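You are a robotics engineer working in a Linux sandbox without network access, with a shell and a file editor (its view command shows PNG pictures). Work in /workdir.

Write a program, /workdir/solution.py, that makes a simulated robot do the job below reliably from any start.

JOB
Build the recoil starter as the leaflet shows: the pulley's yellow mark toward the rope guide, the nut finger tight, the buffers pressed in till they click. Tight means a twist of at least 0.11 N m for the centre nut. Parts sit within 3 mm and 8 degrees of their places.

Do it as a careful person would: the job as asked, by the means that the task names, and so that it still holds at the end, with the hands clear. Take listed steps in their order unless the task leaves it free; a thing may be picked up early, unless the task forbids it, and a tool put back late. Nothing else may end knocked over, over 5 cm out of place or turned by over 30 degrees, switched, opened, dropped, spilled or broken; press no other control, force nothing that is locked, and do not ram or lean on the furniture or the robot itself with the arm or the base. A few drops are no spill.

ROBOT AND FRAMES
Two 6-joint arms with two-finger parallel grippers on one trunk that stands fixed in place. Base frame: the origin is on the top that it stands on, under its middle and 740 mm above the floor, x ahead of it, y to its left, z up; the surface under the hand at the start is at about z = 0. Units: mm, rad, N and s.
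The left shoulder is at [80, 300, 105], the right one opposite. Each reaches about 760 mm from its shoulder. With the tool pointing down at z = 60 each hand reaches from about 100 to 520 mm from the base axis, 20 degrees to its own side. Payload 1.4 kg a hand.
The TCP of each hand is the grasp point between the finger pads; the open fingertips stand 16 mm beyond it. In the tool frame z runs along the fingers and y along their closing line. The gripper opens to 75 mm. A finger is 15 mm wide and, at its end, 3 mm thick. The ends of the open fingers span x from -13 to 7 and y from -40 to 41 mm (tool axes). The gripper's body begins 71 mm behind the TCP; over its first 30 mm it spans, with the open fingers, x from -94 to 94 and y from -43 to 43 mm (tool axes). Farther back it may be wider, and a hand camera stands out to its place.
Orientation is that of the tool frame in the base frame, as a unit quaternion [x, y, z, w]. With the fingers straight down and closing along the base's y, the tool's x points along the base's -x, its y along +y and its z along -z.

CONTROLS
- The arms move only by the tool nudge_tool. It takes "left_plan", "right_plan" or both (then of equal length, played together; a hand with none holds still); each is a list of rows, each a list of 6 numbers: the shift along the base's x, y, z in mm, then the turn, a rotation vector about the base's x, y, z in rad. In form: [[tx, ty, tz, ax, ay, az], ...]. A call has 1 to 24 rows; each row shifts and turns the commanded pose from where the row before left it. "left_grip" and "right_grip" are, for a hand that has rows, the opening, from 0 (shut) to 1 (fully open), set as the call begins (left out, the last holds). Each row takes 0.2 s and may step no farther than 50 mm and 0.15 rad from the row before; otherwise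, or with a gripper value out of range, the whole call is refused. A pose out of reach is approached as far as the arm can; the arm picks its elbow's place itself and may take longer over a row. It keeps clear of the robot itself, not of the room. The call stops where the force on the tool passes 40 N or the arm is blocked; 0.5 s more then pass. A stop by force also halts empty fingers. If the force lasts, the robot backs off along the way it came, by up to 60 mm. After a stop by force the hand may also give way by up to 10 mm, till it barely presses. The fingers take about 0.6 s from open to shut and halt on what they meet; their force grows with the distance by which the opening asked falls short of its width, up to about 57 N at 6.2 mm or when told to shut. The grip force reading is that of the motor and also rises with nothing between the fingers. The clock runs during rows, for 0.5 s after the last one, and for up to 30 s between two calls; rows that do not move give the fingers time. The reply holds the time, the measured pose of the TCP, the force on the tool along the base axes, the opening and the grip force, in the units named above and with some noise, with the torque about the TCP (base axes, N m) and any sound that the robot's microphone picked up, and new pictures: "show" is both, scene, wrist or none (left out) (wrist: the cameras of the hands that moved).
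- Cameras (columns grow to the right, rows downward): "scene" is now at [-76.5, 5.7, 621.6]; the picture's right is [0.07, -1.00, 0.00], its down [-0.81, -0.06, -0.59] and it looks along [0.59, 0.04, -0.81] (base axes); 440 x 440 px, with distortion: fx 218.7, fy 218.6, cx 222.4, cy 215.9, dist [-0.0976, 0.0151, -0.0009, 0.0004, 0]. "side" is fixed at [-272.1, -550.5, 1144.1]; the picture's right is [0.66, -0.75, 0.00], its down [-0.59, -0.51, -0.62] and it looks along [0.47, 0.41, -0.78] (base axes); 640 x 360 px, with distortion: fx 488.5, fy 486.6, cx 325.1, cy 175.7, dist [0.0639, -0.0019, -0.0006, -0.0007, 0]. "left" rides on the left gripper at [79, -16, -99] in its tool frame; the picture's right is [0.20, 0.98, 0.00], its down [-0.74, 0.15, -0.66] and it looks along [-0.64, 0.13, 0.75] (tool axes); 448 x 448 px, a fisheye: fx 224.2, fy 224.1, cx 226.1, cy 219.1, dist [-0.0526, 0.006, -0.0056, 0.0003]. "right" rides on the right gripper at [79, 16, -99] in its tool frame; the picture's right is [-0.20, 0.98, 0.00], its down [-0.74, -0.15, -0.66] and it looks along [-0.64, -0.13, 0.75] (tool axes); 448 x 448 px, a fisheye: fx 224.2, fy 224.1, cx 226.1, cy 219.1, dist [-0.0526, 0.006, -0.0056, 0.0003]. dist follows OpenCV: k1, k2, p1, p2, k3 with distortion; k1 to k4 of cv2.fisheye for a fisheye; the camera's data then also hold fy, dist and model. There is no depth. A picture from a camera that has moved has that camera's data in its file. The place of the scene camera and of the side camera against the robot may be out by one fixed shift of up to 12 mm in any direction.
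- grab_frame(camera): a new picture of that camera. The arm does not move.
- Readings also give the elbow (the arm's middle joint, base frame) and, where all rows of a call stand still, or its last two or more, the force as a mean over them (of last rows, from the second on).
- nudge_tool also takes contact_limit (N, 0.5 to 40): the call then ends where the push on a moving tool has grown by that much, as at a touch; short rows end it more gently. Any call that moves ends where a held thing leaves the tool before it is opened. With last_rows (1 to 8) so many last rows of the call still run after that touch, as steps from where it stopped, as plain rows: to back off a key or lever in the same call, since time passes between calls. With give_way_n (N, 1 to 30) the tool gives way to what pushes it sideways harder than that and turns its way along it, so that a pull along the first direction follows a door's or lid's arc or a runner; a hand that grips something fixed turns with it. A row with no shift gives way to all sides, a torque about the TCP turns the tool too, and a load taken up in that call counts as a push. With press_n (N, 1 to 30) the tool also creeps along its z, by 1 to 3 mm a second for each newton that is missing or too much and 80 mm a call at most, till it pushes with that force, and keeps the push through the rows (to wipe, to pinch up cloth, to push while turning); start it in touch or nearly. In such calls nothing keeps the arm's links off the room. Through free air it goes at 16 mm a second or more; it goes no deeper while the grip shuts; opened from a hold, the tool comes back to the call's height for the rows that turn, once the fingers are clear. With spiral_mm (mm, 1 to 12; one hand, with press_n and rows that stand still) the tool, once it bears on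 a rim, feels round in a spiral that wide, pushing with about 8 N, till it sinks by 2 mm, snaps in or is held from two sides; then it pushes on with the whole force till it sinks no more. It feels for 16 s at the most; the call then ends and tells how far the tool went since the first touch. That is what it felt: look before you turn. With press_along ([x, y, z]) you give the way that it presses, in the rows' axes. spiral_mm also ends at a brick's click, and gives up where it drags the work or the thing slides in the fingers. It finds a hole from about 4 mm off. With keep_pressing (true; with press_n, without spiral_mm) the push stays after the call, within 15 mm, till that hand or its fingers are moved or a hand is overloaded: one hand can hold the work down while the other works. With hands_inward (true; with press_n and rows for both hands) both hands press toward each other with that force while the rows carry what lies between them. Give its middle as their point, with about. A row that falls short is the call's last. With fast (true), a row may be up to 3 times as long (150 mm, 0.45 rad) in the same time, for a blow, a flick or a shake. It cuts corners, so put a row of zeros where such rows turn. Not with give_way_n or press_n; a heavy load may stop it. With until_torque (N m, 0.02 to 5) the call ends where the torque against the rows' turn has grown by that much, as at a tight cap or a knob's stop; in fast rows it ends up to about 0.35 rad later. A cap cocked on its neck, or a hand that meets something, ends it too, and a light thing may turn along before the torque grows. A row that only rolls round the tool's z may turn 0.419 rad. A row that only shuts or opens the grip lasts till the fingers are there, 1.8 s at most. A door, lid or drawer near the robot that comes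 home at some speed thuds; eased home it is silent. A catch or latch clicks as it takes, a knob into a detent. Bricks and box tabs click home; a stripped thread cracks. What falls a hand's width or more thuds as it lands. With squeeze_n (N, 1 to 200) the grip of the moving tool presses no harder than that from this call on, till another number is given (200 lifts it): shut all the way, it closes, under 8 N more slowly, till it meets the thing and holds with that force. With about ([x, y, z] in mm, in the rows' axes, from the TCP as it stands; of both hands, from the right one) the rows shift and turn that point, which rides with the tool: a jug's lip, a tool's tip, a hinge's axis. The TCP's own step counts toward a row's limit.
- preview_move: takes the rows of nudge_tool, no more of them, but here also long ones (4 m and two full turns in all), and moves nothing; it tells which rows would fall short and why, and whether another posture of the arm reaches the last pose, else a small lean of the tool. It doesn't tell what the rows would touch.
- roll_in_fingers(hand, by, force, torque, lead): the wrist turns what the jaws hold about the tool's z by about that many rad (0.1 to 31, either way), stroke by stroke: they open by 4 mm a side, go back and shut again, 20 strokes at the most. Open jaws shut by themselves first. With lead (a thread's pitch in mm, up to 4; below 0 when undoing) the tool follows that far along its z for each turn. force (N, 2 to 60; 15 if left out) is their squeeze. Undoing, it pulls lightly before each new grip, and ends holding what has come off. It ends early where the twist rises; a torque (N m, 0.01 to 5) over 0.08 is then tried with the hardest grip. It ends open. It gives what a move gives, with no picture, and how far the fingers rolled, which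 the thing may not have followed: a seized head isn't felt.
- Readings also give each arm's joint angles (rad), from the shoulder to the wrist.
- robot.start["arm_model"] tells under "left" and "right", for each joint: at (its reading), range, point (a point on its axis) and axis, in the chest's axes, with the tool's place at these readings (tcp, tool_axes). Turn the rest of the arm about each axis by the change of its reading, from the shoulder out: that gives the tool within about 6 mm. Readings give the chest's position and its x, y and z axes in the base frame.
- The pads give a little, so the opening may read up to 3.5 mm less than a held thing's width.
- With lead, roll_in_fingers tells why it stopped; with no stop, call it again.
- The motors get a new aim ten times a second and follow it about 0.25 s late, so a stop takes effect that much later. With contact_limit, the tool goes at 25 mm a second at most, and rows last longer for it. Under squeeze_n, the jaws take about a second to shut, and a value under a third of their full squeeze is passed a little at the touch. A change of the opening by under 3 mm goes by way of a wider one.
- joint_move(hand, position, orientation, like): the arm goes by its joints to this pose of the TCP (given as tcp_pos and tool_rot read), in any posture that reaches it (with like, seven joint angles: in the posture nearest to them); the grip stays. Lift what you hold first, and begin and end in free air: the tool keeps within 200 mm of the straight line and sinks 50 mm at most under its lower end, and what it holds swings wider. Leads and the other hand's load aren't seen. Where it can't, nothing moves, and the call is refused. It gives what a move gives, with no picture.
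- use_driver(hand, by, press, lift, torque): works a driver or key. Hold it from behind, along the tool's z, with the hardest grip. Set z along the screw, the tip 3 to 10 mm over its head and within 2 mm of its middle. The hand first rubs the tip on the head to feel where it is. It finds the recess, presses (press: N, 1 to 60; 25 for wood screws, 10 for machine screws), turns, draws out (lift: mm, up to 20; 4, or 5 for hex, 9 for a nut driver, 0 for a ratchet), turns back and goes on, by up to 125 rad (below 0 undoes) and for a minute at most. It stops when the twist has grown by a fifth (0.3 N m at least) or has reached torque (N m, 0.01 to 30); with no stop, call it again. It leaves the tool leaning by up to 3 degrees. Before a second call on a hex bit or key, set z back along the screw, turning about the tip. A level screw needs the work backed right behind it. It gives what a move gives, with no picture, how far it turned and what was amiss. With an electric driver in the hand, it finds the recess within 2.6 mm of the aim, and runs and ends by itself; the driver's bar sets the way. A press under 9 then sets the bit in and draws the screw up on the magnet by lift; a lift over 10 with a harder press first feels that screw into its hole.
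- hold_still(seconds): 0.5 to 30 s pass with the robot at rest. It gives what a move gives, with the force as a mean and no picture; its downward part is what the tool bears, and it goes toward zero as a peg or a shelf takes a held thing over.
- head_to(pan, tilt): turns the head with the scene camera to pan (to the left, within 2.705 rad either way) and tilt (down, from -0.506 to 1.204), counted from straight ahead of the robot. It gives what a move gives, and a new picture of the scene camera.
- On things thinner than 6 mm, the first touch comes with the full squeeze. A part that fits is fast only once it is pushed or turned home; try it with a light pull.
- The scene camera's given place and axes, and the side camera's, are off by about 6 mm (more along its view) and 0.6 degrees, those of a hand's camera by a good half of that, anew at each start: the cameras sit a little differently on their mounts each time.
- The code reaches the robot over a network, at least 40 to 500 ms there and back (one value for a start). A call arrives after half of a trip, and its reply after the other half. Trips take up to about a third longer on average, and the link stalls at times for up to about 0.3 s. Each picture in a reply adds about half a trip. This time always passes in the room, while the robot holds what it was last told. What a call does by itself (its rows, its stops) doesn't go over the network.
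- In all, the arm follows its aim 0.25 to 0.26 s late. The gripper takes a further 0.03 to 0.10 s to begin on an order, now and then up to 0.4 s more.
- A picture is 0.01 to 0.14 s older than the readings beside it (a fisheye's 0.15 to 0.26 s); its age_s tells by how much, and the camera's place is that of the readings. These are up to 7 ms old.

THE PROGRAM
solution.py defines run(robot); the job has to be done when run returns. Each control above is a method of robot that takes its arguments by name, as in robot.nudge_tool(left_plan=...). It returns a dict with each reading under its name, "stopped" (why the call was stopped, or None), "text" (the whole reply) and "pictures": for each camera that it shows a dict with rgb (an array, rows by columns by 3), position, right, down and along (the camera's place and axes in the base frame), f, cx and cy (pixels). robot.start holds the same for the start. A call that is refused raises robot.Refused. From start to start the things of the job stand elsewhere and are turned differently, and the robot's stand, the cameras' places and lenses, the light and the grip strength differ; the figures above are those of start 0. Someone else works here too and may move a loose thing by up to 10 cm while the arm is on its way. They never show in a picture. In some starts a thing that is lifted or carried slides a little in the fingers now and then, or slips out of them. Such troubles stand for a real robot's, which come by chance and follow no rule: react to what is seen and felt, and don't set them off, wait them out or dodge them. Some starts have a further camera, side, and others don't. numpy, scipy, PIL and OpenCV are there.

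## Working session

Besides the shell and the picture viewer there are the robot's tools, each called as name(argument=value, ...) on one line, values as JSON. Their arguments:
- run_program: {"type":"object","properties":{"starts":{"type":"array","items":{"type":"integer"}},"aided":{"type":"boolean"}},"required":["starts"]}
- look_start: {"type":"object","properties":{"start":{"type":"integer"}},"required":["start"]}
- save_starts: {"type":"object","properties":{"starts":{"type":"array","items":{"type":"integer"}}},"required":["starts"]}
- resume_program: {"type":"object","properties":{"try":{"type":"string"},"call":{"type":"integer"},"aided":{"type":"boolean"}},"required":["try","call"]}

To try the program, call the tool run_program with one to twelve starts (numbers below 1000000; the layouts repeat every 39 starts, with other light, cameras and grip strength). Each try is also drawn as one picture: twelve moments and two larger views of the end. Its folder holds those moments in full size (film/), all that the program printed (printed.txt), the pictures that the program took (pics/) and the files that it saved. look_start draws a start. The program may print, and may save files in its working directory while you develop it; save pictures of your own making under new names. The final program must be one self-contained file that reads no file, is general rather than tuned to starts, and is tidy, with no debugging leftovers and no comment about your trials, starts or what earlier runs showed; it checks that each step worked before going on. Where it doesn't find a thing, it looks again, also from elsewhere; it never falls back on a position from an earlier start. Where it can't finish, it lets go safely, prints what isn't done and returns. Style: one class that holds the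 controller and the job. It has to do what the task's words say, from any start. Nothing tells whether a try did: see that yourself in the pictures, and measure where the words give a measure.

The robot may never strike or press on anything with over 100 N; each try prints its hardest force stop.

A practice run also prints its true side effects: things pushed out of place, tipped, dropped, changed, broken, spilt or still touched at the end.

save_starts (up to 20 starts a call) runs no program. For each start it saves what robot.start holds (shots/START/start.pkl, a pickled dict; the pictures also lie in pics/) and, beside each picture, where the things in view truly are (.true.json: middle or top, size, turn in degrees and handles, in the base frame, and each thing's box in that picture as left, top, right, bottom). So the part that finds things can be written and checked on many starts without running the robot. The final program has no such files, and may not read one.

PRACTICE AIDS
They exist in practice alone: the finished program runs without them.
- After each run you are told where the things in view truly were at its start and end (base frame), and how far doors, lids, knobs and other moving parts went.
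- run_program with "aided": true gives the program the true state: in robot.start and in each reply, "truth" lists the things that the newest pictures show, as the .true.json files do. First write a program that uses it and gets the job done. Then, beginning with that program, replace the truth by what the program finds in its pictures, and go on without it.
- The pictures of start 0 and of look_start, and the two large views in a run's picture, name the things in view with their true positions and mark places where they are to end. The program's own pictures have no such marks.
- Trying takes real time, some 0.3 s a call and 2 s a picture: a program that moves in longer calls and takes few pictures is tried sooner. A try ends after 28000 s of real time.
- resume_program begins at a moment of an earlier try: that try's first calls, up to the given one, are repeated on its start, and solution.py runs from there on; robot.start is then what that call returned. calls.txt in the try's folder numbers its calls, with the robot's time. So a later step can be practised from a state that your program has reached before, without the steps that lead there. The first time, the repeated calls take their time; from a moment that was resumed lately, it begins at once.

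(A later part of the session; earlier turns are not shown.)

```bash
cd /workdir && cat src/a_geometry.py src/b_solids.py src/c_parts.py
```

```text
"""Builds the recoil starter as its leaflet shows.

Lengths are in mm. A pose is a 4 x 4 matrix. The "read" frame is what the motors report; the
"world" is the frame that the cameras establish, with the bench top at z = 0.
"""
import contextlib
import functools
import itertools
from types import SimpleNamespace

import cv2
import numpy as np
from scipy import ndimage
from scipy.spatial.transform import Rotation

cv2.setNumThreads(1)

# ---------------------------------------------------------------- poses

DEG = np.pi / 180
X, Y, Z = np.eye(3)


def unit(v):
    return v / (np.linalg.norm(v, axis=-1, keepdims=True) + 1e-12)


def shift(x=0.0, y=0.0, z=0.0):
    pose = np.eye(4)
    pose[:3, 3] = x, y, z
    return pose


def turn(rotvec):
    pose = np.eye(4)
    pose[:3, :3] = cv2.Rodrigues(np.asarray(rotvec, float))[0]
    return pose


def inverse(pose):
    out = np.eye(4)
    out[:3, :3] = pose[:3, :3].T
    out[:3, 3] = -pose[:3, 3] @ pose[:3, :3]
    return out


def carry(pose, points):
    return np.asarray(points, float) @ pose[:3, :3].T + pose[:3, 3]


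def stepped(pose, step):
    """The pose shifted by step[:3] and turned about its own origin by step[3:]."""
    out = turn(step[3:]) @ pose
    out[:3, 3] = pose[:3, 3] + step[:3]
    return out


def step_between(a, b):
    m = b[:3, :3] @ a[:3, :3].T
    v = np.array([m[2, 1] - m[1, 2], m[0, 2] - m[2, 0], m[1, 0] - m[0, 1]]) / 2
    cosine = (np.trace(m) - 1) / 2
    if cosine < -0.9:
        v = Rotation.from_matrix(m).as_rotvec()
    else:
        v = unit(v) * np.arctan2(np.linalg.norm(v), cosine)
    return np.r_[b[:3, 3] - a[:3, 3], v]


def heading(v):
    return np.arctan2(v[1], v[0])


def wrapped(angle, period=2 * np.pi):
    return (angle + period / 2) % period - period / 2


def tilt_of(pose):
    return np.arccos(np.clip(pose[2, 2], -1, 1))


def levelled(pose, z):
    return shift(*pose[:2, 3], z) @ turn(heading(pose[:, 0]) * Z)


def robust_solution(misfit, x):
    """Makes a nearly linear misfit small, giving little weight to its outliers."""
    for _ in range(3):
        first = misfit(x)
        slopes = np.array([(misfit(x + 1e-4 * d) - first) / 1e-4 for d in np.eye(len(x))]).T
        step, weight = np.zeros(len(x)), np.ones(len(first))
        for _ in range(8):
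            step = np.linalg.lstsq(slopes * weight[:, None], -first * weight, rcond=None)[0]
            weight = (1 + ((first + slopes @ step) / 3) ** 2) ** -0.4
        x = x + step
        if abs(step).max() < 0.3:
            break
    return x


# ---------------------------------------------------------------- the arms

HANDS = ("left", "right")
SIDE = {"left": 1, "right": -1}
OTHER = {"left": "right", "right": "left"}
DOWN = np.diag([-1.0, 1, -1, 1])
UPPER_ARM, FOREARM, ELBOW_BEND, WRIST = 264.03, 252.25, 0.2401, 74.0
WRIST_TO_TCP = np.array([44.0, 0, 166.3])
JOINT_RANGE = np.array([[-2.58, 2.58], [-1.536, 2.059], [0.45, 3.054], [-1.536, 1.536],
                        [0.035, 3.107], [-2.059, 2.059]])
MOUNT = {"left": shift(79, -16.4, -99.3) @ turn([-0.59983, -0.48817, 1.30321]),
         "right": shift(79, 16.4, -99.3) @ turn([-0.51469, -0.63268, 1.68905])}
PITCH_LIMIT = JOINT_RANGE[3, 1] - 0.03
FULL_GAP = 75.0
TIP = 16.0


def arm_base(hand):
    return np.array([60.0, 300.0 * SIDE[hand], 105.0])


def forward(hand, q):
    s, fore = SIDE[hand], q[1] + q[2] - ELBOW_BEND
    wrist = shift(20 + UPPER_ARM * np.sin(q[1]) + FOREARM * np.sin(fore), 0,
                  UPPER_ARM * np.cos(q[1]) + FOREARM * np.cos(fore))
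    return (shift(*arm_base(hand)) @ turn(-s * q[0] * Z) @ wrist
            @ turn((q[1] + q[2] + q[3] - np.pi) * Y) @ shift(z=-WRIST)
            @ turn(s * (q[4] - np.pi / 2) * X) @ turn(s * q[5] * Z) @ DOWN @ shift(*WRIST_TO_TCP))


def backward(hand, pose):
    """Joint angles for tool poses (of any array shape); out of reach, the elbow is straight."""
    s, m = SIDE[hand], pose[..., :3, :3]
    x, y, z = np.moveaxis(pose[..., :3, 3] - m @ WRIST_TO_TCP - arm_base(hand), -1, 0)
    yaw = np.arctan2(y, x)
    cos, sin = np.cos(yaw)[..., None], np.sin(yaw)[..., None]
    ahead, aside = cos * m[..., 0, :] + sin * m[..., 1, :], cos * m[..., 1, :] - sin * m[..., 0, :]
    pitch = np.arctan2(-ahead[..., 2], -m[..., 2, 2])
    out, up = np.hypot(x, y) - 20 + WRIST * np.sin(pitch), z + WRIST * np.cos(pitch)
    bend = np.arccos(np.clip((out ** 2 + up ** 2 - UPPER_ARM ** 2 - FOREARM ** 2) / (2 * UPPER_ARM * FOREARM), -1, 1))
    lift = np.arctan2(out, up) - np.arctan2(FOREARM * np.sin(bend), UPPER_ARM + FOREARM * np.cos(bend))
    return np.stack([-s * yaw, lift, bend + ELBOW_BEND, pitch + np.pi - lift - bend - ELBOW_BEND,
                     np.pi / 2 + s * np.arcsin(np.clip(aside[..., 2], -1, 1)),
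                     s * np.arctan2(-aside[..., 0], aside[..., 1])], -1)


def leeway(q):
    """The least distance of joint angles from a limit."""
    return np.minimum(q - JOINT_RANGE[:, 0], JOINT_RANGE[:, 1] - q).min(-1)


# An arm's error: 6 joint offsets, 4 sags, the base's shift and tilt, the tool's shift and tilt.
ERROR_UNIT = np.repeat([DEG, 1, DEG, 1, DEG], [10, 3, 2, 3, 3])
USUAL_ERROR = ERROR_UNIT * [0, 0.2, 0.2, -0.4, 0, 0, 0.47, 0.14, 0.73, 0.5, -2, 0, 0, 0, -0.65, -1, 0, 1.3, 0, -0.1, 0]
ERROR_SIZE = ERROR_UNIT * [0.4, 0.3, 0.4, 3, 2, 2.5, 0.15, 0.15, 0.2, 0.2, 11, 4, 2.5, 0.25, 0.3, 0.3, 0.3, 0.4, 0.2, 0.2, 0.3]


def joint_error(q, error):
    _, lift, elbow, wrist, lean, _ = np.moveaxis(q, -1, 0)
    pitch = lift + elbow + wrist - np.pi
    hang = -np.sin(pitch) * np.sin(lean)
    fore = np.sin(lift + elbow - ELBOW_BEND) + 0.4 * hang
    load = [0 * lift, np.sin(lift) + 0.7 * fore - 1, fore - 1, hang, np.cos(lean) * np.cos(pitch), 0 * lift]
    return error[:6] + np.stack(load, -1) * np.r_[0, error[6:10], 0]


def end_errors(hand, error):
    base = shift(*arm_base(hand))
    return (shift(*error[10:13]) @ base @ turn([*error[13:15], 0]) @ inverse(base),
            shift(*error[15:18]) @ turn(error[18:21]))


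def true_tool(hand, q, error):
    """Where the tool really is when the motors read these angles."""
    base, tool = end_errors(hand, error)
    return base @ forward(hand, q + joint_error(q, error)) @ tool


def true_joints(hand, pose, error):
    """The angles that the motors read when the tool really is at these poses."""
    base, tool = end_errors(hand, error)
    q = real = backward(hand, inverse(base) @ pose @ inverse(tool))
    for _ in range(3):
        q = real - joint_error(q, error)
    return q


def posture(hand, bearing, reach, height, pitch=0.0, lean=0.0, roll=0.0):
    """A tool pose from where its wrist stands round the arm's base, the TCP's height and the wrist's angles."""
    pose = turn(bearing * Z) @ turn(-pitch * Y) @ turn(lean * X) @ turn(roll * Z) @ DOWN
    pose[:3, 3] = arm_base(hand) + reach * np.array([np.cos(bearing), np.sin(bearing), 0]) + pose[:3, :3] @ WRIST_TO_TCP
    pose[2, 3] = height
    return pose


def posture_of(hand, pose):
    s, q = SIDE[hand], backward(hand, pose)
    reach = np.linalg.norm((carry(pose, -WRIST_TO_TCP) - arm_base(hand))[:2])
    return np.array([-s * q[0], reach, pose[2, 3], np.pi - q[1:4].sum(), s * (q[4] - np.pi / 2), s * q[5]])


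# ---------------------------------------------------------------- solids

def circle(radius, x=0.0, y=0.0):
    a = np.linspace(0, 2 * np.pi, 48, endpoint=False)
    return np.c_[x + radius * np.cos(a), y + radius * np.sin(a)]


def oblong(x0, x1, y0, y1):
    return np.array([[x0, y0], [x1, y0], [x1, y1], [x0, y1]], float)


def rounded_square(half, radius):
    corners = []
    for k, (sx, sy) in enumerate(CORNERS):
        a = np.linspace(k, k + 1, 9) * np.pi / 2
        corners.append(np.c_[sx * (half - radius) + radius * np.cos(a), sy * (half - radius) + radius * np.sin(a)])
    return np.vstack(corners)


CORNERS = ((1, 1), (-1, 1), (-1, -1), (1, -1))


def shell(outline, *levels, hole=False):
    """An outline drawn up through levels; a level is z, or (z, how far the outline has grown)."""
    levels = [level if isinstance(level, tuple) else (level, 0.0) for level in levels]
    along = unit(np.roll(outline, -1, 0) - outline)
    normal = np.c_[along[:, 1], -along[:, 0]]
    mitre = unit(normal + np.roll(normal, 1, 0))
    mitre /= (mitre * normal).sum(1, keepdims=True)
    rings = np.array([np.c_[outline + mitre * grown, np.full(len(outline), z)] for z, grown in levels])
    return SimpleNamespace(rings=rings, hole=hole)


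def sampled(starts, ends, first, second, spacing):
    """Points along a chain of segments, each with its tangent and the normals of its two faces."""
    lengths = np.linalg.norm(ends - starts, axis=1)
    total = np.r_[0, np.cumsum(lengths)]
    count = max(1, round(total[-1] / spacing))
    at = (np.arange(count) + 0.5) * total[-1] / count
    k = np.searchsorted(total, at) - 1
    tangent = unit(ends - starts)[k]
    return np.stack([starts[k] + tangent * (at - total[k])[:, None], tangent, first[k], second[k]], 1)


def solid(colour, shells, paint=(), spacing=1.5, cell=0.5):
    """A body of shells: its edges (point, tangent, two face normals, the way out) and its voxels.

    paint holds closed outlines of marks on its faces, each with the normal of that face.
    """
    corners = np.vstack([s.rings.reshape(-1, 3) for s in shells if not s.hole])
    low = corners.min(0) - 1.5 * cell
    voxels = np.zeros(np.ceil((corners.max(0) - low) / cell + 3).astype(int)[::-1], np.uint8)
    edges = []
    for s in shells:
        rings, sign = s.rings, -1 if s.hole else 1
        for a, b in zip(rings, rings[1:]):
            for k, layer in enumerate(voxels):
                z = low[2] + k * cell
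                if a[0, 2] <= z < b[0, 2]:
                    ring = a + (b - a) * (z - a[0, 2]) / (b[0, 2] - a[0, 2])
                    cv2.fillPoly(layer, [np.int32((ring - low)[:, :2] / cell * 16)], int(not s.hole), shift=4)
        ahead = np.roll(rings, -1, 1)
        cap = np.tile(Z, (1, rings.shape[1], 1))
        faces = np.vstack([-cap, sign * unit(np.cross((ahead - rings)[:-1], np.diff(rings, axis=0))), cap])
        for k, ring in enumerate(rings):
            edges.append(sampled(ring, ahead[k], faces[k], faces[k + 1], spacing))
            if k and ring[0, 2] - rings[k - 1, 0, 2] > 0.6 * spacing:
                edges += [sampled(rings[k - 1, [j]], ring[[j]], faces[k, [j - 1]], faces[k, [j]], spacing)
                          for j in range(len(ring))]
    body = SimpleNamespace(colour=colour, low=low, cell=cell, voxels=voxels > 0, corners=corners,
                           middle=(corners.min(0) + corners.max(0)) / 2)
    body.radius = np.linalg.norm(corners - body.middle, axis=1).max()
    edges = np.vstack(edges)
    point, first, second = edges[:, 0], edges[:, 2], edges[:, 3]
    out, across = unit(first + second), unit(first - second)
    convex = (inside(body, point - 1.6 * cell * out) & ~inside(body, point + cell * (2 * out + 4 * across))
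              & ~inside(body, point + cell * (2 * out - 4 * across)))
    marks = []
    for ring, normal in paint:
        ahead = np.roll(ring, -1, 0)
        inward = unit(np.cross(normal, ahead - ring))
        inward *= np.sign(((ring.mean(0) - ring) * inward).sum())
        marks.append(sampled(ring, ahead, np.tile(normal, (len(ring), 1)), inward, 1.5 * spacing))
    edges = np.vstack([edges[convex]] + marks)
    body.painted = np.arange(len(edges)) >= convex.sum()
    away = np.where(body.painted[:, None], edges[:, 3], edges[:, 2] + edges[:, 3] * (colour != "pale"))
    body.edges = np.hstack([edges, away[:, None]])
    return body


def inside(body, points):
    index = ((points - body.low) / body.cell + 0.5).astype(np.int32)
    nz, ny, nx = body.voxels.shape
    return body.voxels[index[..., 2].clip(0, nz - 1), index[..., 1].clip(0, ny - 1), index[..., 0].clip(0, nx - 1)]


def hidden(body, points, eye, skip):
    """Which of the points the body hides from the eye (all in the body's frame), with parts more than skip away."""
    ray = unit(eye - points)
    to_middle = body.middle - points
    nearest = (to_middle * ray).sum(1)
    half = np.sqrt(np.maximum(body.radius ** 2 - (to_middle ** 2).sum(1) + nearest ** 2, 0))
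    near = np.maximum(nearest - half, skip)
    far = np.minimum(nearest + half, np.linalg.norm(eye - points, axis=1))
    test = far > near
    if test.any():
        at = near[test, None] + (far - near)[test, None] * np.linspace(0, 1, 48) ** 1.3
        test[test] = inside(body, points[test, None] + ray[test, None] * at[..., None]).any(1)
    return test


def flat(outline, z):
    return np.c_[outline, np.full(len(outline), z)], Z



def finger(side, gap=0.0):
    """A finger's shell in the tool's frame; each level is z, back, front, inner face, outer face."""
    levels = ((-54, -65.7, 7, 3.5, 24.8), (-12.6, -29, 7, 0.9, 7.6), (14.3, -5.5, 7, 0.1, 2.8), (16, -4.8, 5.5, 0.6, 1.5))
    rings = [np.c_[oblong(back, front, *sorted(side * (gap / 2 + np.array(faces)))), np.full(4, z)]
             for z, back, front, *faces in levels]
    return SimpleNamespace(rings=np.array(rings), hole=False)


FINGER = {side: solid("black", [finger(side)], (), 50, 0.8) for side in (-1, 1)}
OPEN_JAWS = solid("black", [finger(side, FULL_GAP) for side in (-1, 1)], (), 1.0, 0.6)


# ---------------------------------------------------------------- the kit
# The housing's frame: z along the shaft from the bench up, the rope guide's notch toward -y.

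PLATE_TOP, FLOOR, NOTCH, RIM, SHAFT_TOP, STUD_TOP, SOCKET = 18.0, 22.5, 37.0, 52.0, 68.2, 90.3, 52.0
PAWL_HOLE, HUB_TOP = 18.0, 23.3
NUT_SEAT, THREAD, LEAD, FLAT = 78.8, 6.2, 1.0, np.pi / 3
PAWL_OUTLINE = np.array([[-4, -3], [0, -6], [3.5, -4.2], [5, 1], [2.5, 8], [-2, 15], [-6, 18], [-7, 17.3]])
HEXAGON = 8.0 * np.c_[np.sin(-np.arange(6) * np.pi / 3), np.cos(np.arange(6) * np.pi / 3)]


def housing_solid():
    shells = [shell(rounded_square(66, 14), PLATE_TOP, RIM),
              shell(rounded_square(62, 10), FLOOR, RIM, hole=True),
              shell(oblong(-6.5, 6.5, -67, -60), NOTCH, RIM, hole=True)]
    for x, y in SOCKET * np.array(CORNERS):
        shells += [shell(circle(10.4, x, y), FLOOR, RIM - 0.8), shell(circle(5.8, x, y), RIM - 0.8, RIM + 2.9),
                   shell(circle(5, x, y), RIM - 12, RIM + 2.9, hole=True)]
    paint = [flat(oblong(-3, 3, -61, -43.5), FLOOR)]
    for k, x, (y, facing) in itertools.product(range(4), range(-40, 41, 8), ((-66, -Y), (-62, Y))):
        if k or abs(x) > 20:
            wall = turn(k * np.pi / 2 * Z)
            paint.append((carry(wall, np.insert(oblong(x - 1.6, x + 1.6, 26.3, 46), 1, y, 1)), carry(wall, facing)))
    return solid("red", shells, paint, 4.0, 0.8)


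HOUSING = housing_solid()
SHAFT = solid("steel", [shell(circle(6.9), FLOOR, SHAFT_TOP - 2, (SHAFT_TOP, -1.8)),
                        shell(circle(2.8), SHAFT_TOP, STUD_TOP - 1, (STUD_TOP, -0.8))])
BODY = {
    "cassette": solid("black", [shell(circle(26), 0, 11), shell(oblong(24, 33, -4, 4), 0, 6.5),
                                shell(circle(7.5), 0, 11, hole=True)], [flat(circle(23), 11)], 2.0),
    "disc": solid("steel", [shell(circle(26), 0, 1.5), shell(circle(7.5), 0, 1.5, hole=True)], (), 1.5, 0.4),
    "pulley": solid("white", [shell(circle(42), 0, 2.5), shell(circle(38), 2.5, 9), shell(circle(42), 9, 11.3),
                              shell(circle(27), 11.3, HUB_TOP), shell(circle(7.4), 0, HUB_TOP, hole=True)],
                    [flat(circle(3.2, x, 0), HUB_TOP) for x in (-PAWL_HOLE, PAWL_HOLE)]
                    + [flat(oblong(-3.5, 3.5, -41, -28), 11.3)], 2.0),
    "pawl": solid("green", [shell(PAWL_OUTLINE, 0, 8), shell(circle(2.6), (-9, -1.0), -8, 0)], (), 1.0, 0.3),
    "bush": solid("brass", [shell(circle(9.75), 0, 8, (9, -1.0)), shell(circle(7.3), 0, 9, hole=True)], (), 1.0, 0.3),
    "retainer": solid("black", [shell(circle(24), 0, 2), shell(circle(10.5), 2, 11),
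                                shell(circle(3.5), 0, 11, hole=True)]),
    "nut": solid("steel", [shell(HEXAGON, 0, 12), shell(circle(3.5), 0, 12, hole=True)], (), 1.0, 0.3),
    "guide": solid("brass", [shell(oblong(-10, 10, -7.5, -2.5), 0, 18), shell(oblong(-10, 10, 2.5, 7.5), 0, 18),
                             shell(oblong(-6, 6, -3, 3), 3, 18)], (), 1.0, 0.3),
    "baffle": solid("black", [shell(rounded_square(66, 14), 0, 2.7), shell(circle(48.9), 2.7, 15),
                              shell(circle(44.8), 0, 15, hole=True)]
                    + [shell(circle(8, x, y), 0, 2.7, hole=True) for x, y in SOCKET * np.array(CORNERS)], (), 3.0, 0.6),
    "buffer": solid("blue", [shell(circle(4.6), (0, -1.2), 1.5, 10), shell(circle(9.2), (10, -1.0), 11, 20, (21, -1.0))],
                    (), 1.0, 0.3),
    "shim board": solid("pale", [shell(oblong(-36, 36, -36, 36), 0, 11), shell(oblong(11, 19, -28, 28), 11, 18),
                                 shell(oblong(-19, -11, -28, 28), 11, 18)], (), 2.5, 0.8),
    "parts board": solid("pale", [shell(oblong(-90, 90, -56, 56), 0, 18)], (), 4.0, 1.2),
}
SHEET = solid("white", [shell(oblong(-210, 210, 0, 310), -4, 0)], (), 10, 1.0)
COLUMN = solid("black", [shell(circle(45), 0, 400)], (), 50, 5.0)


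def kind_of(count=1, order=24, rests=(), stands=(np.eye(4),), reversible=False, step=30, entry=0.0, drop=0.0):
    """order: how often it looks the same in a full turn; rests: turns by which it can lie other than upright;
    stands: those in which it may be laid down; entry: how far over its seat it meets what guides it there;
    drop: how far over its seat it is let go."""
    return SimpleNamespace(count=count, order=order, rests=[np.eye(4), *rests], stands=stands, reversible=reversible,
                           step=step * DEG, entry=entry - drop, drop=drop)


QUARTERS = [turn(k * np.pi / 2 * Z) for k in range(4)]
ON_SIDE, UPSIDE_DOWN = turn(np.pi / 2 * X), turn(np.pi * X)
PAWL_ON_BACK, PAWL_ON_BELLY = (turn(-np.pi / 2 * Y) @ turn(angle * DEG * Z) for angle in (-8.4, 160.5))
KIND = {
    "cassette": kind_of(order=1, step=15, entry=68),
    "disc": kind_of(entry=57, drop=4),
    "pulley": kind_of(order=1, step=12, entry=55.5),
    "pawl": kind_of(2, 1, [PAWL_ON_BACK, PAWL_ON_BELLY, UPSIDE_DOWN], [PAWL_ON_BACK], entry=9),
    "bush": kind_of(rests=[ON_SIDE], reversible=True, entry=32),
    "retainer": kind_of(entry=22),
    "nut": kind_of(order=6, rests=[turn(np.pi / 2 * Y)], reversible=True, step=20, entry=5.5),
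    "guide": kind_of(order=2, rests=[ON_SIDE, turn(np.pi / 2 * Y)], entry=18),
    "baffle": kind_of(order=4, entry=28),
    "buffer": kind_of(4, rests=[ON_SIDE, UPSIDE_DOWN], stands=[ON_SIDE], entry=10),
    "shim board": kind_of(order=2),
    "parts board": kind_of(order=2),
}
FLAT_THINGS = ("parts board", "shim board", "baffle")

# The leaflet's steps in their order, with the parts' seats on the housing; those of the pawls are on the pulley.
SEATS = {
    "cassette": [shift(z=FLOOR)],
    "disc": [shift(z=FLOOR + 11)],
    "pulley": [shift(z=FLOOR + 12.5)],
    "pawl": [half @ shift(PAWL_HOLE, 0, HUB_TOP) for half in QUARTERS[::2]],
    "bush": [shift(z=FLOOR + 12.5 + HUB_TOP)],
    "retainer": [shift(z=NUT_SEAT - 11)],
    "nut": [shift(z=NUT_SEAT + THREAD) @ turn(angle * DEG * Z) for angle in (0, 15, 30, 45)],
    "guide": [shift(0, -64, NOTCH - 3)],
    "baffle": [shift(z=RIM)],
    "buffer": [shift(x, y, RIM - 7) for x, y in SOCKET * np.array(CORNERS)],
}
```

```bash
cd /workdir && cat src/d_vision.py src/e_room.py
```

```text
# ---------------------------------------------------------------- seeing

WOOD = np.array([168.0, 136.0, 97.0])
EDGE_BIAS = 0.25  # pixels by which blur and glare may swell a whole outline
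CONTRAST = np.float32([[1 / 3, 1 / 3, 1 / 3], [0.9, -0.9, 0], [0.45, 0.45, -0.9]])
TINT_CONTRAST = np.float32([[0.07, 0.07, 0.07], [0.81, -1, 0], [0.4, 0.575, -1.5]])  # nearly blind to shadows on wood


def ramp(value, low, high):
    return np.clip((value - low) / (high - low), 0, 1)


def likeness(rgb, kind):
    """How well colours fit a material, from 0 to 1."""
    r, g, b = np.moveaxis(np.log(rgb + 8), -1, 0)
    warm, yellow = r - g, g - b
    if kind == "red":
        return ramp(warm - np.maximum(0.6 * yellow, 0), 0.2, 0.42)
    if kind == "green":
        return ramp(-warm, 0.1, 0.35) * ramp(yellow, 0.15, 0.33)
    if kind == "blue":
        return ramp(-yellow, 0.15, 0.36) * ramp(-warm, 0.05, 0.2)
    if kind == "brass":
        return ramp(yellow, 0.56, 0.85) * ramp(warm, 0.0, 0.12) * ramp(yellow - warm, 0.1, 0.3)
    if kind == "yellow":
        return ramp(yellow - 1.5 * abs(warm), 0.2, 0.45) * ramp(g, 4.2, 4.6)
    if kind == "wood":
        return ramp(warm, 0.08, 0.16) * ramp(warm, 0.55, 0.4) * ramp(yellow, 0.17, 0.27) * ramp(yellow, 0.8, 0.6)
    neutral = ramp(abs(r - b), 0.47, 0.27) * ramp(abs(warm), 0.35, 0.2)
    if kind == "pale":
        return ramp(g, 4.92, 5.17) * ramp(yellow, 0.1, 0.2)
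    if kind == "grey":
        return np.maximum(neutral, ramp(np.maximum(r, b), 3.8, 3.4))
    if kind == "black":
        return np.maximum(neutral, ramp(np.maximum(r, b), 3.8, 3.4)) * ramp(g, 4.9, 4.55)
    if kind == "white":
        return neutral * ramp(g, 4.4, 4.85)
    return neutral * ramp(g, 3.9, 4.4)


def project(view, points):
    """Pixels of points given in the camera's frame."""
    x, y, z = np.moveaxis(points, -1, 0)
    k = view.dist
    if view.fisheye:
        r = np.hypot(x, y) + 1e-9
        angle = np.arctan2(r, z)
        a2 = np.minimum(angle ** 2, 2.0)
        scale = angle * (1 + a2 * (k[0] + a2 * (k[1] + a2 * (k[2] + a2 * k[3])))) / r
    else:
        z = np.maximum(z, 1e-3)
        r2 = np.minimum((x * x + y * y) / z ** 2, 3.0)
        scale = (1 + r2 * (k[0] + r2 * k[1])) / z
    return np.stack([x * scale, y * scale], -1) * view.focal + view.centre


def pixels(view, points):
    return project(view, carry(inverse(view.pose), points))


def sight(view, uv):
    """Directions in the world of pixels of a hand's camera."""
    xy = (np.asarray(uv, float) - view.centre) / view.focal
    bent = angle = np.linalg.norm(xy, axis=-1, keepdims=True)
    for _ in range(8):
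        angle = bent / np.polyval(np.r_[view.dist[::-1], 1], angle ** 2)
    return np.concatenate([unit(xy) * np.sin(angle), np.cos(angle)], -1) @ view.pose[:3, :3].T


def in_frame(view, uv, margin=5):
    size = np.array(view.rgb.shape[1::-1])
    ok = ((uv > margin) & (uv < size - 1 - margin)).all(-1)
    if view.fisheye:
        off = (uv - view.centre) / view.focal
        on_gripper = (off[..., 1] > 0.36) & (abs(off[..., 0]) < 0.75)
        ok &= (np.linalg.norm(off, axis=-1) < 1.045 - margin / view.focal[0]) & ~on_gripper
    return ok


def lookup(image, uv):
    uv = np.float32(uv)
    out = cv2.remap(image, uv if uv.ndim == 3 else uv[None], None, cv2.INTER_LINEAR, borderMode=cv2.BORDER_REPLICATE)
    return out if uv.ndim == 3 else out[0]


def make_view(picture):
    pose = shift(*picture["position"])
    pose[:3, :3] = Rotation.from_matrix(np.array([picture[k] for k in ("right", "down", "along")]).T).as_matrix()
    return SimpleNamespace(rgb=np.ascontiguousarray(picture["rgb"], np.uint8), pose=pose, blockers=[], balance=np.ones(3, np.float32),
                           focal=np.array([picture["f"], picture.get("fy", picture["f"])]),
                           centre=np.array([picture["cx"], picture["cy"]]),
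                           dist=np.array(picture.get("dist", np.zeros(5)), float),
                           fisheye=picture.get("model") == "fisheye")


def visible(view, points, others=()):
    """Which points the view shows, past the fingers and the other (body, pose) pairs."""
    seen = in_frame(view, pixels(view, points))
    for body, pose in itertools.chain(view.blockers, others):
        back = inverse(pose)
        seen[seen] = ~hidden(body, carry(back, points[seen]), carry(back, view.pose[:3, 3]), 2.5)
    return seen


def outline(view, body, pose, others=()):
    """Indices of the body's edge points that the view should show; of pale wood, only the lit top stands out."""
    own_eye = carry(inverse(pose), view.pose[:3, 3])
    point, _, first, second, _ = np.moveaxis(body.edges, 1, 0)
    ray = unit(own_eye - point)
    a, b = (ray * first).sum(1), (ray * second).sum(1)
    against = second[:, 2] > 0.9 if body.colour == "pale" else a * b < 0
    index = np.flatnonzero(np.where(body.painted, a > 0.3, against))
    index = index[visible(view, carry(pose, point[index]), others)]
    lifted = point[index] + unit(first + second)[index] * 1.8 * body.cell
    return index[~hidden(body, lifted, own_eye, body.cell)]


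def drawn(view, edges, pose):
    """For edge points: pixel, outward normal in the picture, and pixels along it per mm in the world."""
    world = carry(pose, edges[:, 0])
    uv = pixels(view, world + np.vstack([np.zeros(3), 0.1 * np.eye(3)])[:, None])
    slope = (uv[1:] - uv[0]) * 10
    tangent = np.einsum("knj,nk->nj", slope, edges[:, 1] @ pose[:3, :3].T)
    normal = unit(tangent[:, ::-1] * [1, -1])
    gain = np.einsum("knj,nj->nk", slope, normal)
    sign = np.where((gain * (edges[:, 4] @ pose[:3, :3].T)).sum(1) < 0, -1, 1)[:, None]
    return uv[0], normal * sign, gain * sign


def edge_offsets(view, uv, normal, reach, kind):
    """How far along each normal the picture's likeliest edge lies, and how clear it is (0 to 1)."""
    at = np.arange(-np.ceil(2 * reach) - 4, np.ceil(2 * reach) + 4.1) / 2
    line = uv[:, None] + normal[:, None] * at[:, None]
    rgb = sum(lookup(view.rgb, line + normal[:, None, ::-1] * [side, -side]) / np.float32(3) for side in (-0.8, 0, 0.8))
    rgb *= view.balance
    colour, like = rgb @ (TINT_CONTRAST if kind in ("brass", "blue", "green") else CONTRAST).T, likeness(rgb, kind)
    change = np.linalg.norm(colour[:, 4:-1] - colour[:, 1:-4], axis=2)
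    before, here, after = change[:, :-2], change[:, 1:-1], change[:, 2:]
    at = at[3:-4] + 0.25
    strength = here / (rgb[:, 3:-4].mean(2) + 30)
    inner, outer = like[:, :-7], like[:, 7:]
    clear = strength ** 2 / (strength ** 2 + 0.07 ** 2) * (0.3 + 0.7 * inner) * (1 - 0.55 * outer)
    merit = ((here >= before) & (here > after)) * clear * strength ** 0.4 * np.exp(-1.2 * (at / reach) ** 2)
    best = np.arange(len(uv)), merit.argmax(1)
    bend = np.minimum(before[best] - 2 * here[best] + after[best], -1e-6)
    offset = at[best[1]] + 0.5 * np.clip((before[best] - after[best]) / (2 * bend), -0.5, 0.5)
    return offset, clear[best] * (merit[best] > 0)


def spread(*sigma):
    """An information matrix from six standard deviations (three in mm, three in degrees)."""
    return np.diag(1 / (np.array(sigma, float) * [1, 1, 1, DEG, DEG, DEG]) ** 2)


def fit(body, pose, views, prior, reach=(6, 4, 3, 2, 1.5), others=(), anchor=None):
    """Moves the body till its edges lie on those of the pictures.

    Gives its pose, the information on it, and the share of its visible edge that was found.
    """
    anchor = pose if anchor is None else anchor
    looseness = spread(0.4, 0.4, 0.4, 0.15, 0.15, 0.15)
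    for limit in reach:
        information, pull, found, count = np.zeros((6, 6)), np.zeros(6), 0.0, 0
        for view in views:
            edges = body.edges[outline(view, body, pose, others)]
            if len(edges) < 4:
                continue
            uv, normal, gain = drawn(view, edges, pose)
            offset, clear = edge_offsets(view, uv, normal, limit, body.colour)
            rows = np.c_[gain, np.cross(edges[:, 0] @ pose[:3, :3].T, gain)]
            left = offset
            for _ in range(3):
                weight = clear / (1 + (left / (0.35 * limit)) ** 2) ** 2 / (0.5 + 0.1 * limit) ** 2
                swell = weight / (weight.sum() + 1 / EDGE_BIAS ** 2)
                plain = (rows - swell @ rows).T * weight
                h, g = plain @ rows, plain @ offset
                left = offset - rows @ np.linalg.solve(h + prior, g + prior @ step_between(pose, anchor))
            share = looseness @ np.linalg.inv(h + looseness) if len(views) > 1 else np.eye(6)
            information, pull = information + share @ h, pull + share @ g
            found, count = found + (clear * np.exp(-(left / 0.9) ** 2)).sum(), count + len(edges)
        pose = stepped(pose, np.linalg.solve(information + prior, pull + prior @ step_between(pose, anchor)))
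    return SimpleNamespace(pose=pose, information=information, score=found / (count + 4), count=count)


def grid(low, high, cell, z=0.0):
    """Points of a level plane, as rows of y and columns of x."""
    x, y = np.meshgrid(np.arange(low[0], high[0], cell), np.arange(low[1], high[1], cell))
    return np.stack([x, y, np.full_like(x, z)], -1)


def colours_at(view, points):
    uv = pixels(view, points)
    return lookup(view.rgb, uv) * view.balance, in_frame(view, uv)


def balanced(view):
    """Scales the view's colours so that the bench's wood looks the same in all pictures."""
    rgb, seen = colours_at(view, grid(view.pose[:2, 3] - 260, view.pose[:2, 3] + 260, 8.0))
    rgb = rgb[seen]
    for _ in range(2):
        wood = rgb[likeness(rgb * view.balance, "wood") > 0.05]
        if len(wood) > 60:
            view.balance = np.float32(WOOD / np.median(wood, axis=0))
    return view


def patches(mask):
    """The connected parts of a mask, each as a pair of index arrays, largest first."""
    labels, _ = ndimage.label(mask)
    found = [tuple(index + side.start for index, side in zip(np.nonzero(labels[window] == k + 1), window))
             for k, window in enumerate(ndimage.find_objects(labels))]
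    return sorted(found, key=lambda patch: -len(patch[0]))


def red_patches(view):
    """Middles of the red patches on the bench that are about as large as the housing."""
    points = grid((60, -600), (680, 600), 4.0, FLOOR)
    rgb, seen = colours_at(view, points)
    mask = ndimage.binary_closing((likeness(rgb, "red") > 0.5) & seen, iterations=2)
    return [points[patch].mean(0) for patch in patches(mask) if 400 < len(patch[0]) < 2500]


def housing_in(view, point):
    """Fits the housing to the red patch near the point, turned by any number of quarter turns."""
    points = grid(point - 170, point + 170, 2.0, 38)
    rgb, seen = colours_at(view, points)
    red = patches(ndimage.binary_closing((likeness(rgb, "red") > 0.5) & seen, iterations=3))
    if not red:
        return None
    middle, _, angle = cv2.minAreaRect(np.float32(points[red[0]][:, :2]))
    return max((fit(HOUSING, shift(*middle, z) @ turn((angle + more) * DEG * Z), [view], spread(20, 20, 20, 4, 4, 15),
                    (18, 14, 11, 9, 7, 5, 4, 3, 2)) for more in (-10, 0, 10) for z in (-10, 10)), key=lambda f: f.score)


def notch_evidence(view, pose):
    """How well the view agrees with the housing's notch, vents and yellow mark lying as in this pose."""
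    mark = carry(pose, np.linspace([0, -58, FLOOR], [0, -45, FLOOR], 8))
    return (likeness(colours_at(view, mark)[0], "yellow").mean()
            + fit(HOUSING, pose, [view], spread(1, 1, 1, 0.3, 0.3, 0.3), (2, 1.5)).score)


def sighting(view, found):
    """The joints' readings, where the camera saw the housing, and the covariance of that."""
    return view.q, inverse(view.pose) @ found.pose, np.linalg.inv(found.information + spread(50, 50, 50, 20, 20, 20))


# ---------------------------------------------------------------- keeping clear

def box(half_x, half_y, bottom, top, x=0.0, y=0.0, corner=0.0, wall=1e4):
    return x, y, (bottom + top) / 2, half_x, half_y, (top - bottom) / 2, corner, wall


def drum(radius, bottom, top, x=0.0, y=0.0, wall=1e4):
    return box(radius, radius, bottom, top, x, y, radius, wall)


BULK = {
    "housing": [box(88, 72, 0, PLATE_TOP), box(88, 14, 0, 29), box(66, 66, 0, RIM, corner=14, wall=4),
                drum(7, 0, SHAFT_TOP), drum(3, 0, STUD_TOP)]
    + [drum(10.4, 0, RIM + 1, x, y) for x, y in SOCKET * np.array(CORNERS)],
    "surroundings": [box(1500, 50, 0, 900, y=450), box(200, 260, 0, 230, 850, 130), box(200, 260, 0, 230, -850, 130)],
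    "leaflet": [box(213, 157, -20, 1, y=155)],
    "bench": [box(2000, 2000, -200, 0)],
    "pole": [drum(58, 0, 40), drum(38, 0, 700)],
    "arm base": [box(45, 105, 0, 25), drum(62, 0, 160)],
    "cassette": [drum(26, 0, 11), box(5, 4, 0, 6.5, x=28)],
    "disc": [drum(26, 0, 1.5)],
    "pulley": [drum(42, 0, 11.3), drum(27, 0, HUB_TOP), drum(1.8, 0, 26, 20, 14), drum(1.8, 0, 26, -20, -14)],
    "pawl": [drum(5, 0, 8), drum(4.5, 0, 8, -1.5, 7), drum(3, 0, 8, -4, 14.5), drum(2.6, -9, 0)],
    "bush": [drum(10, 0, 9)],
    "retainer": [drum(24, 0, 2), drum(10.5, 0, 11)],
    "nut": [drum(7.5, 0, 12)],
    "guide": [box(10, 7.5, 0, 18)],
    "baffle": [box(66, 66, 0, 2.7, corner=14, wall=21), drum(62, 0, 2.7, wall=17), drum(48.9, 0, 15, wall=4.1)],
    "buffer": [drum(4.6, 0, 10), drum(9.5, 10, 21)],
    "shim board": [box(36, 36, 0, 11), box(4, 28, 0, 18, x=15), box(4, 28, 0, 18, x=-15)],
    "parts board": [box(90, 56, 0, 18), box(75, 36, 0, 24)],
}
BULK["housing"][1:2] = [box(11, 14, 0, 29, x=x) for x in (-77, 77)] + [box(62, 62, 0, FLOOR, corner=10)]
FLOORS = {"parts board": BULK["parts board"][:1], "shim board": [box(36, 36, 0, 11), box(19, 28, 0, 18)],
          "baffle": BULK["baffle"][:2], "cassette": BULK["cassette"][:1], "pulley": BULK["pulley"][:2],
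          "retainer": BULK["retainer"][:1]}
LEAFLET = shift(0, 195, 4) @ turn(59 * DEG * X)
WORK_AREA = np.array([[-520, -400], [520, 280]])


def room_of(things):
    """The blocks of all things, each given as (blocks, pose), ready for distances()."""
    return SimpleNamespace(blocks=np.vstack([blocks for blocks, _ in things]),
                           frames=np.array([inverse(pose) for blocks, pose in things for _ in blocks]))


def distances(room, points):
    """Signed distance from each block (rows) to each point (columns)."""
    b = room.blocks[:, None]
    local = points @ room.frames[:, :3, :3].transpose(0, 2, 1) + room.frames[:, None, :3, 3]
    x, y, z = np.moveaxis(abs(local - b[..., :3]) - b[..., 3:6], -1, 0)

    def joined(u, v):
        return np.hypot(np.maximum(u, 0), np.maximum(v, 0)) + np.minimum(np.maximum(u, v), 0)

    across = joined(x + b[..., 6], y + b[..., 6]) - b[..., 6]
    return joined(np.maximum(across, -across - b[..., 7]), z)


def clearances(room, balls, pose):
    return (distances(room, carry(pose, balls[:, :3])) - balls[:, 3]).min(1)


@functools.lru_cache(maxsize=None)
def hand_balls(gap):
    """Balls (x, y, z, radius) that stand for a hand with this opening, in the tool's frame."""
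    balls = [(x, y, -82, 19) for x in (-79, -44, -8) for y in (-32, 0, 32)]
    balls += [(-44, 0, -118, 38), (-44, 0, -166, 46), (79, 14, -103, 24), (79, -14, -103, 24),
              (50, 0, -128, 24), (14, 0, -138, 24)]
    for side in (-1, 1):
        rings = finger(side, gap).rings
        for z in (16, 14.3, 10, 5, -1, -8, -16, -25, -34, -44, -54):
            a, b, c, d = (np.array([np.interp(z, rings[:, 0, 2], rings[:, j, k]) for k in range(3)]) for j in range(4))
            for start, end in ((a, b), (d, c)):
                balls += [(*p, 0.045 * (TIP - z)) for p in np.linspace(start, end, 4 + int((TIP - z) / 16))]
    return np.array(balls, float)


def extent(a, b, lever=120.0):
    step = step_between(a, b)
    return np.linalg.norm(step[:3]) + lever * np.linalg.norm(step[3:])


def within_reach(hand, aim, margin, error):
    """The tool's pose in that posture, drawn in or tipped forward as far as the joints' limits ask."""
    aim = np.array(aim, float)
    for _ in range(300):
        pose = posture(hand, *aim)
        q = true_joints(hand, pose, error)
        over = q - np.clip(q, JOINT_RANGE[:, 0] + margin, JOINT_RANGE[:, 1] - margin)
        if over[2]:
            aim[1] += 2 * np.sign(over[2])
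        elif over.any():
            aim[3:] += 0.008 * np.sign(over[3:]) * [1, -SIDE[hand], -SIDE[hand]]
        else:
            break
    return pose


def tipped(hand, pose, error):
    """The pose, tipped about the fingertips as far as the wrist's pitch limit asks."""
    for _ in range(12):
        q = true_joints(hand, pose, error)
        over = q[3] - PITCH_LIMIT
        if over < 0.002:
            break
        tips = shift(*carry(pose, (TIP - 4) * Z))
        pose = tips @ turn(-0.45 * over * carry(turn(-SIDE[hand] * q[0] * Z), Y)) @ inverse(tips) @ pose
    return pose


def route(hand, start, goal, height, reach, error):
    """Poses from start to goal: up to that height, in to that reach, across, out and down."""
    legs = []
    for pose in (start, goal):
        low = posture_of(hand, pose)
        high = np.r_[low[:2], max(start[2, 3], goal[2, 3], height), low[3:]]
        legs.append([low, high, np.r_[high[0], min(high[1], reach), high[2:]]])
    knots, path = legs[0] + legs[1][::-1], [start]
    for a, b in zip(knots, knots[1:]):
        count = int(np.ceil(np.linalg.norm((b - a) * [b[1] + 60, 1, 1.3, 260, 260, 220]) / 15))
        path += [within_reach(hand, aim, 0.04, error) for aim in np.linspace(a, b, count + 1)[1:]]
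    return path[:max(1, len(path) - 1)] + [goal]
```

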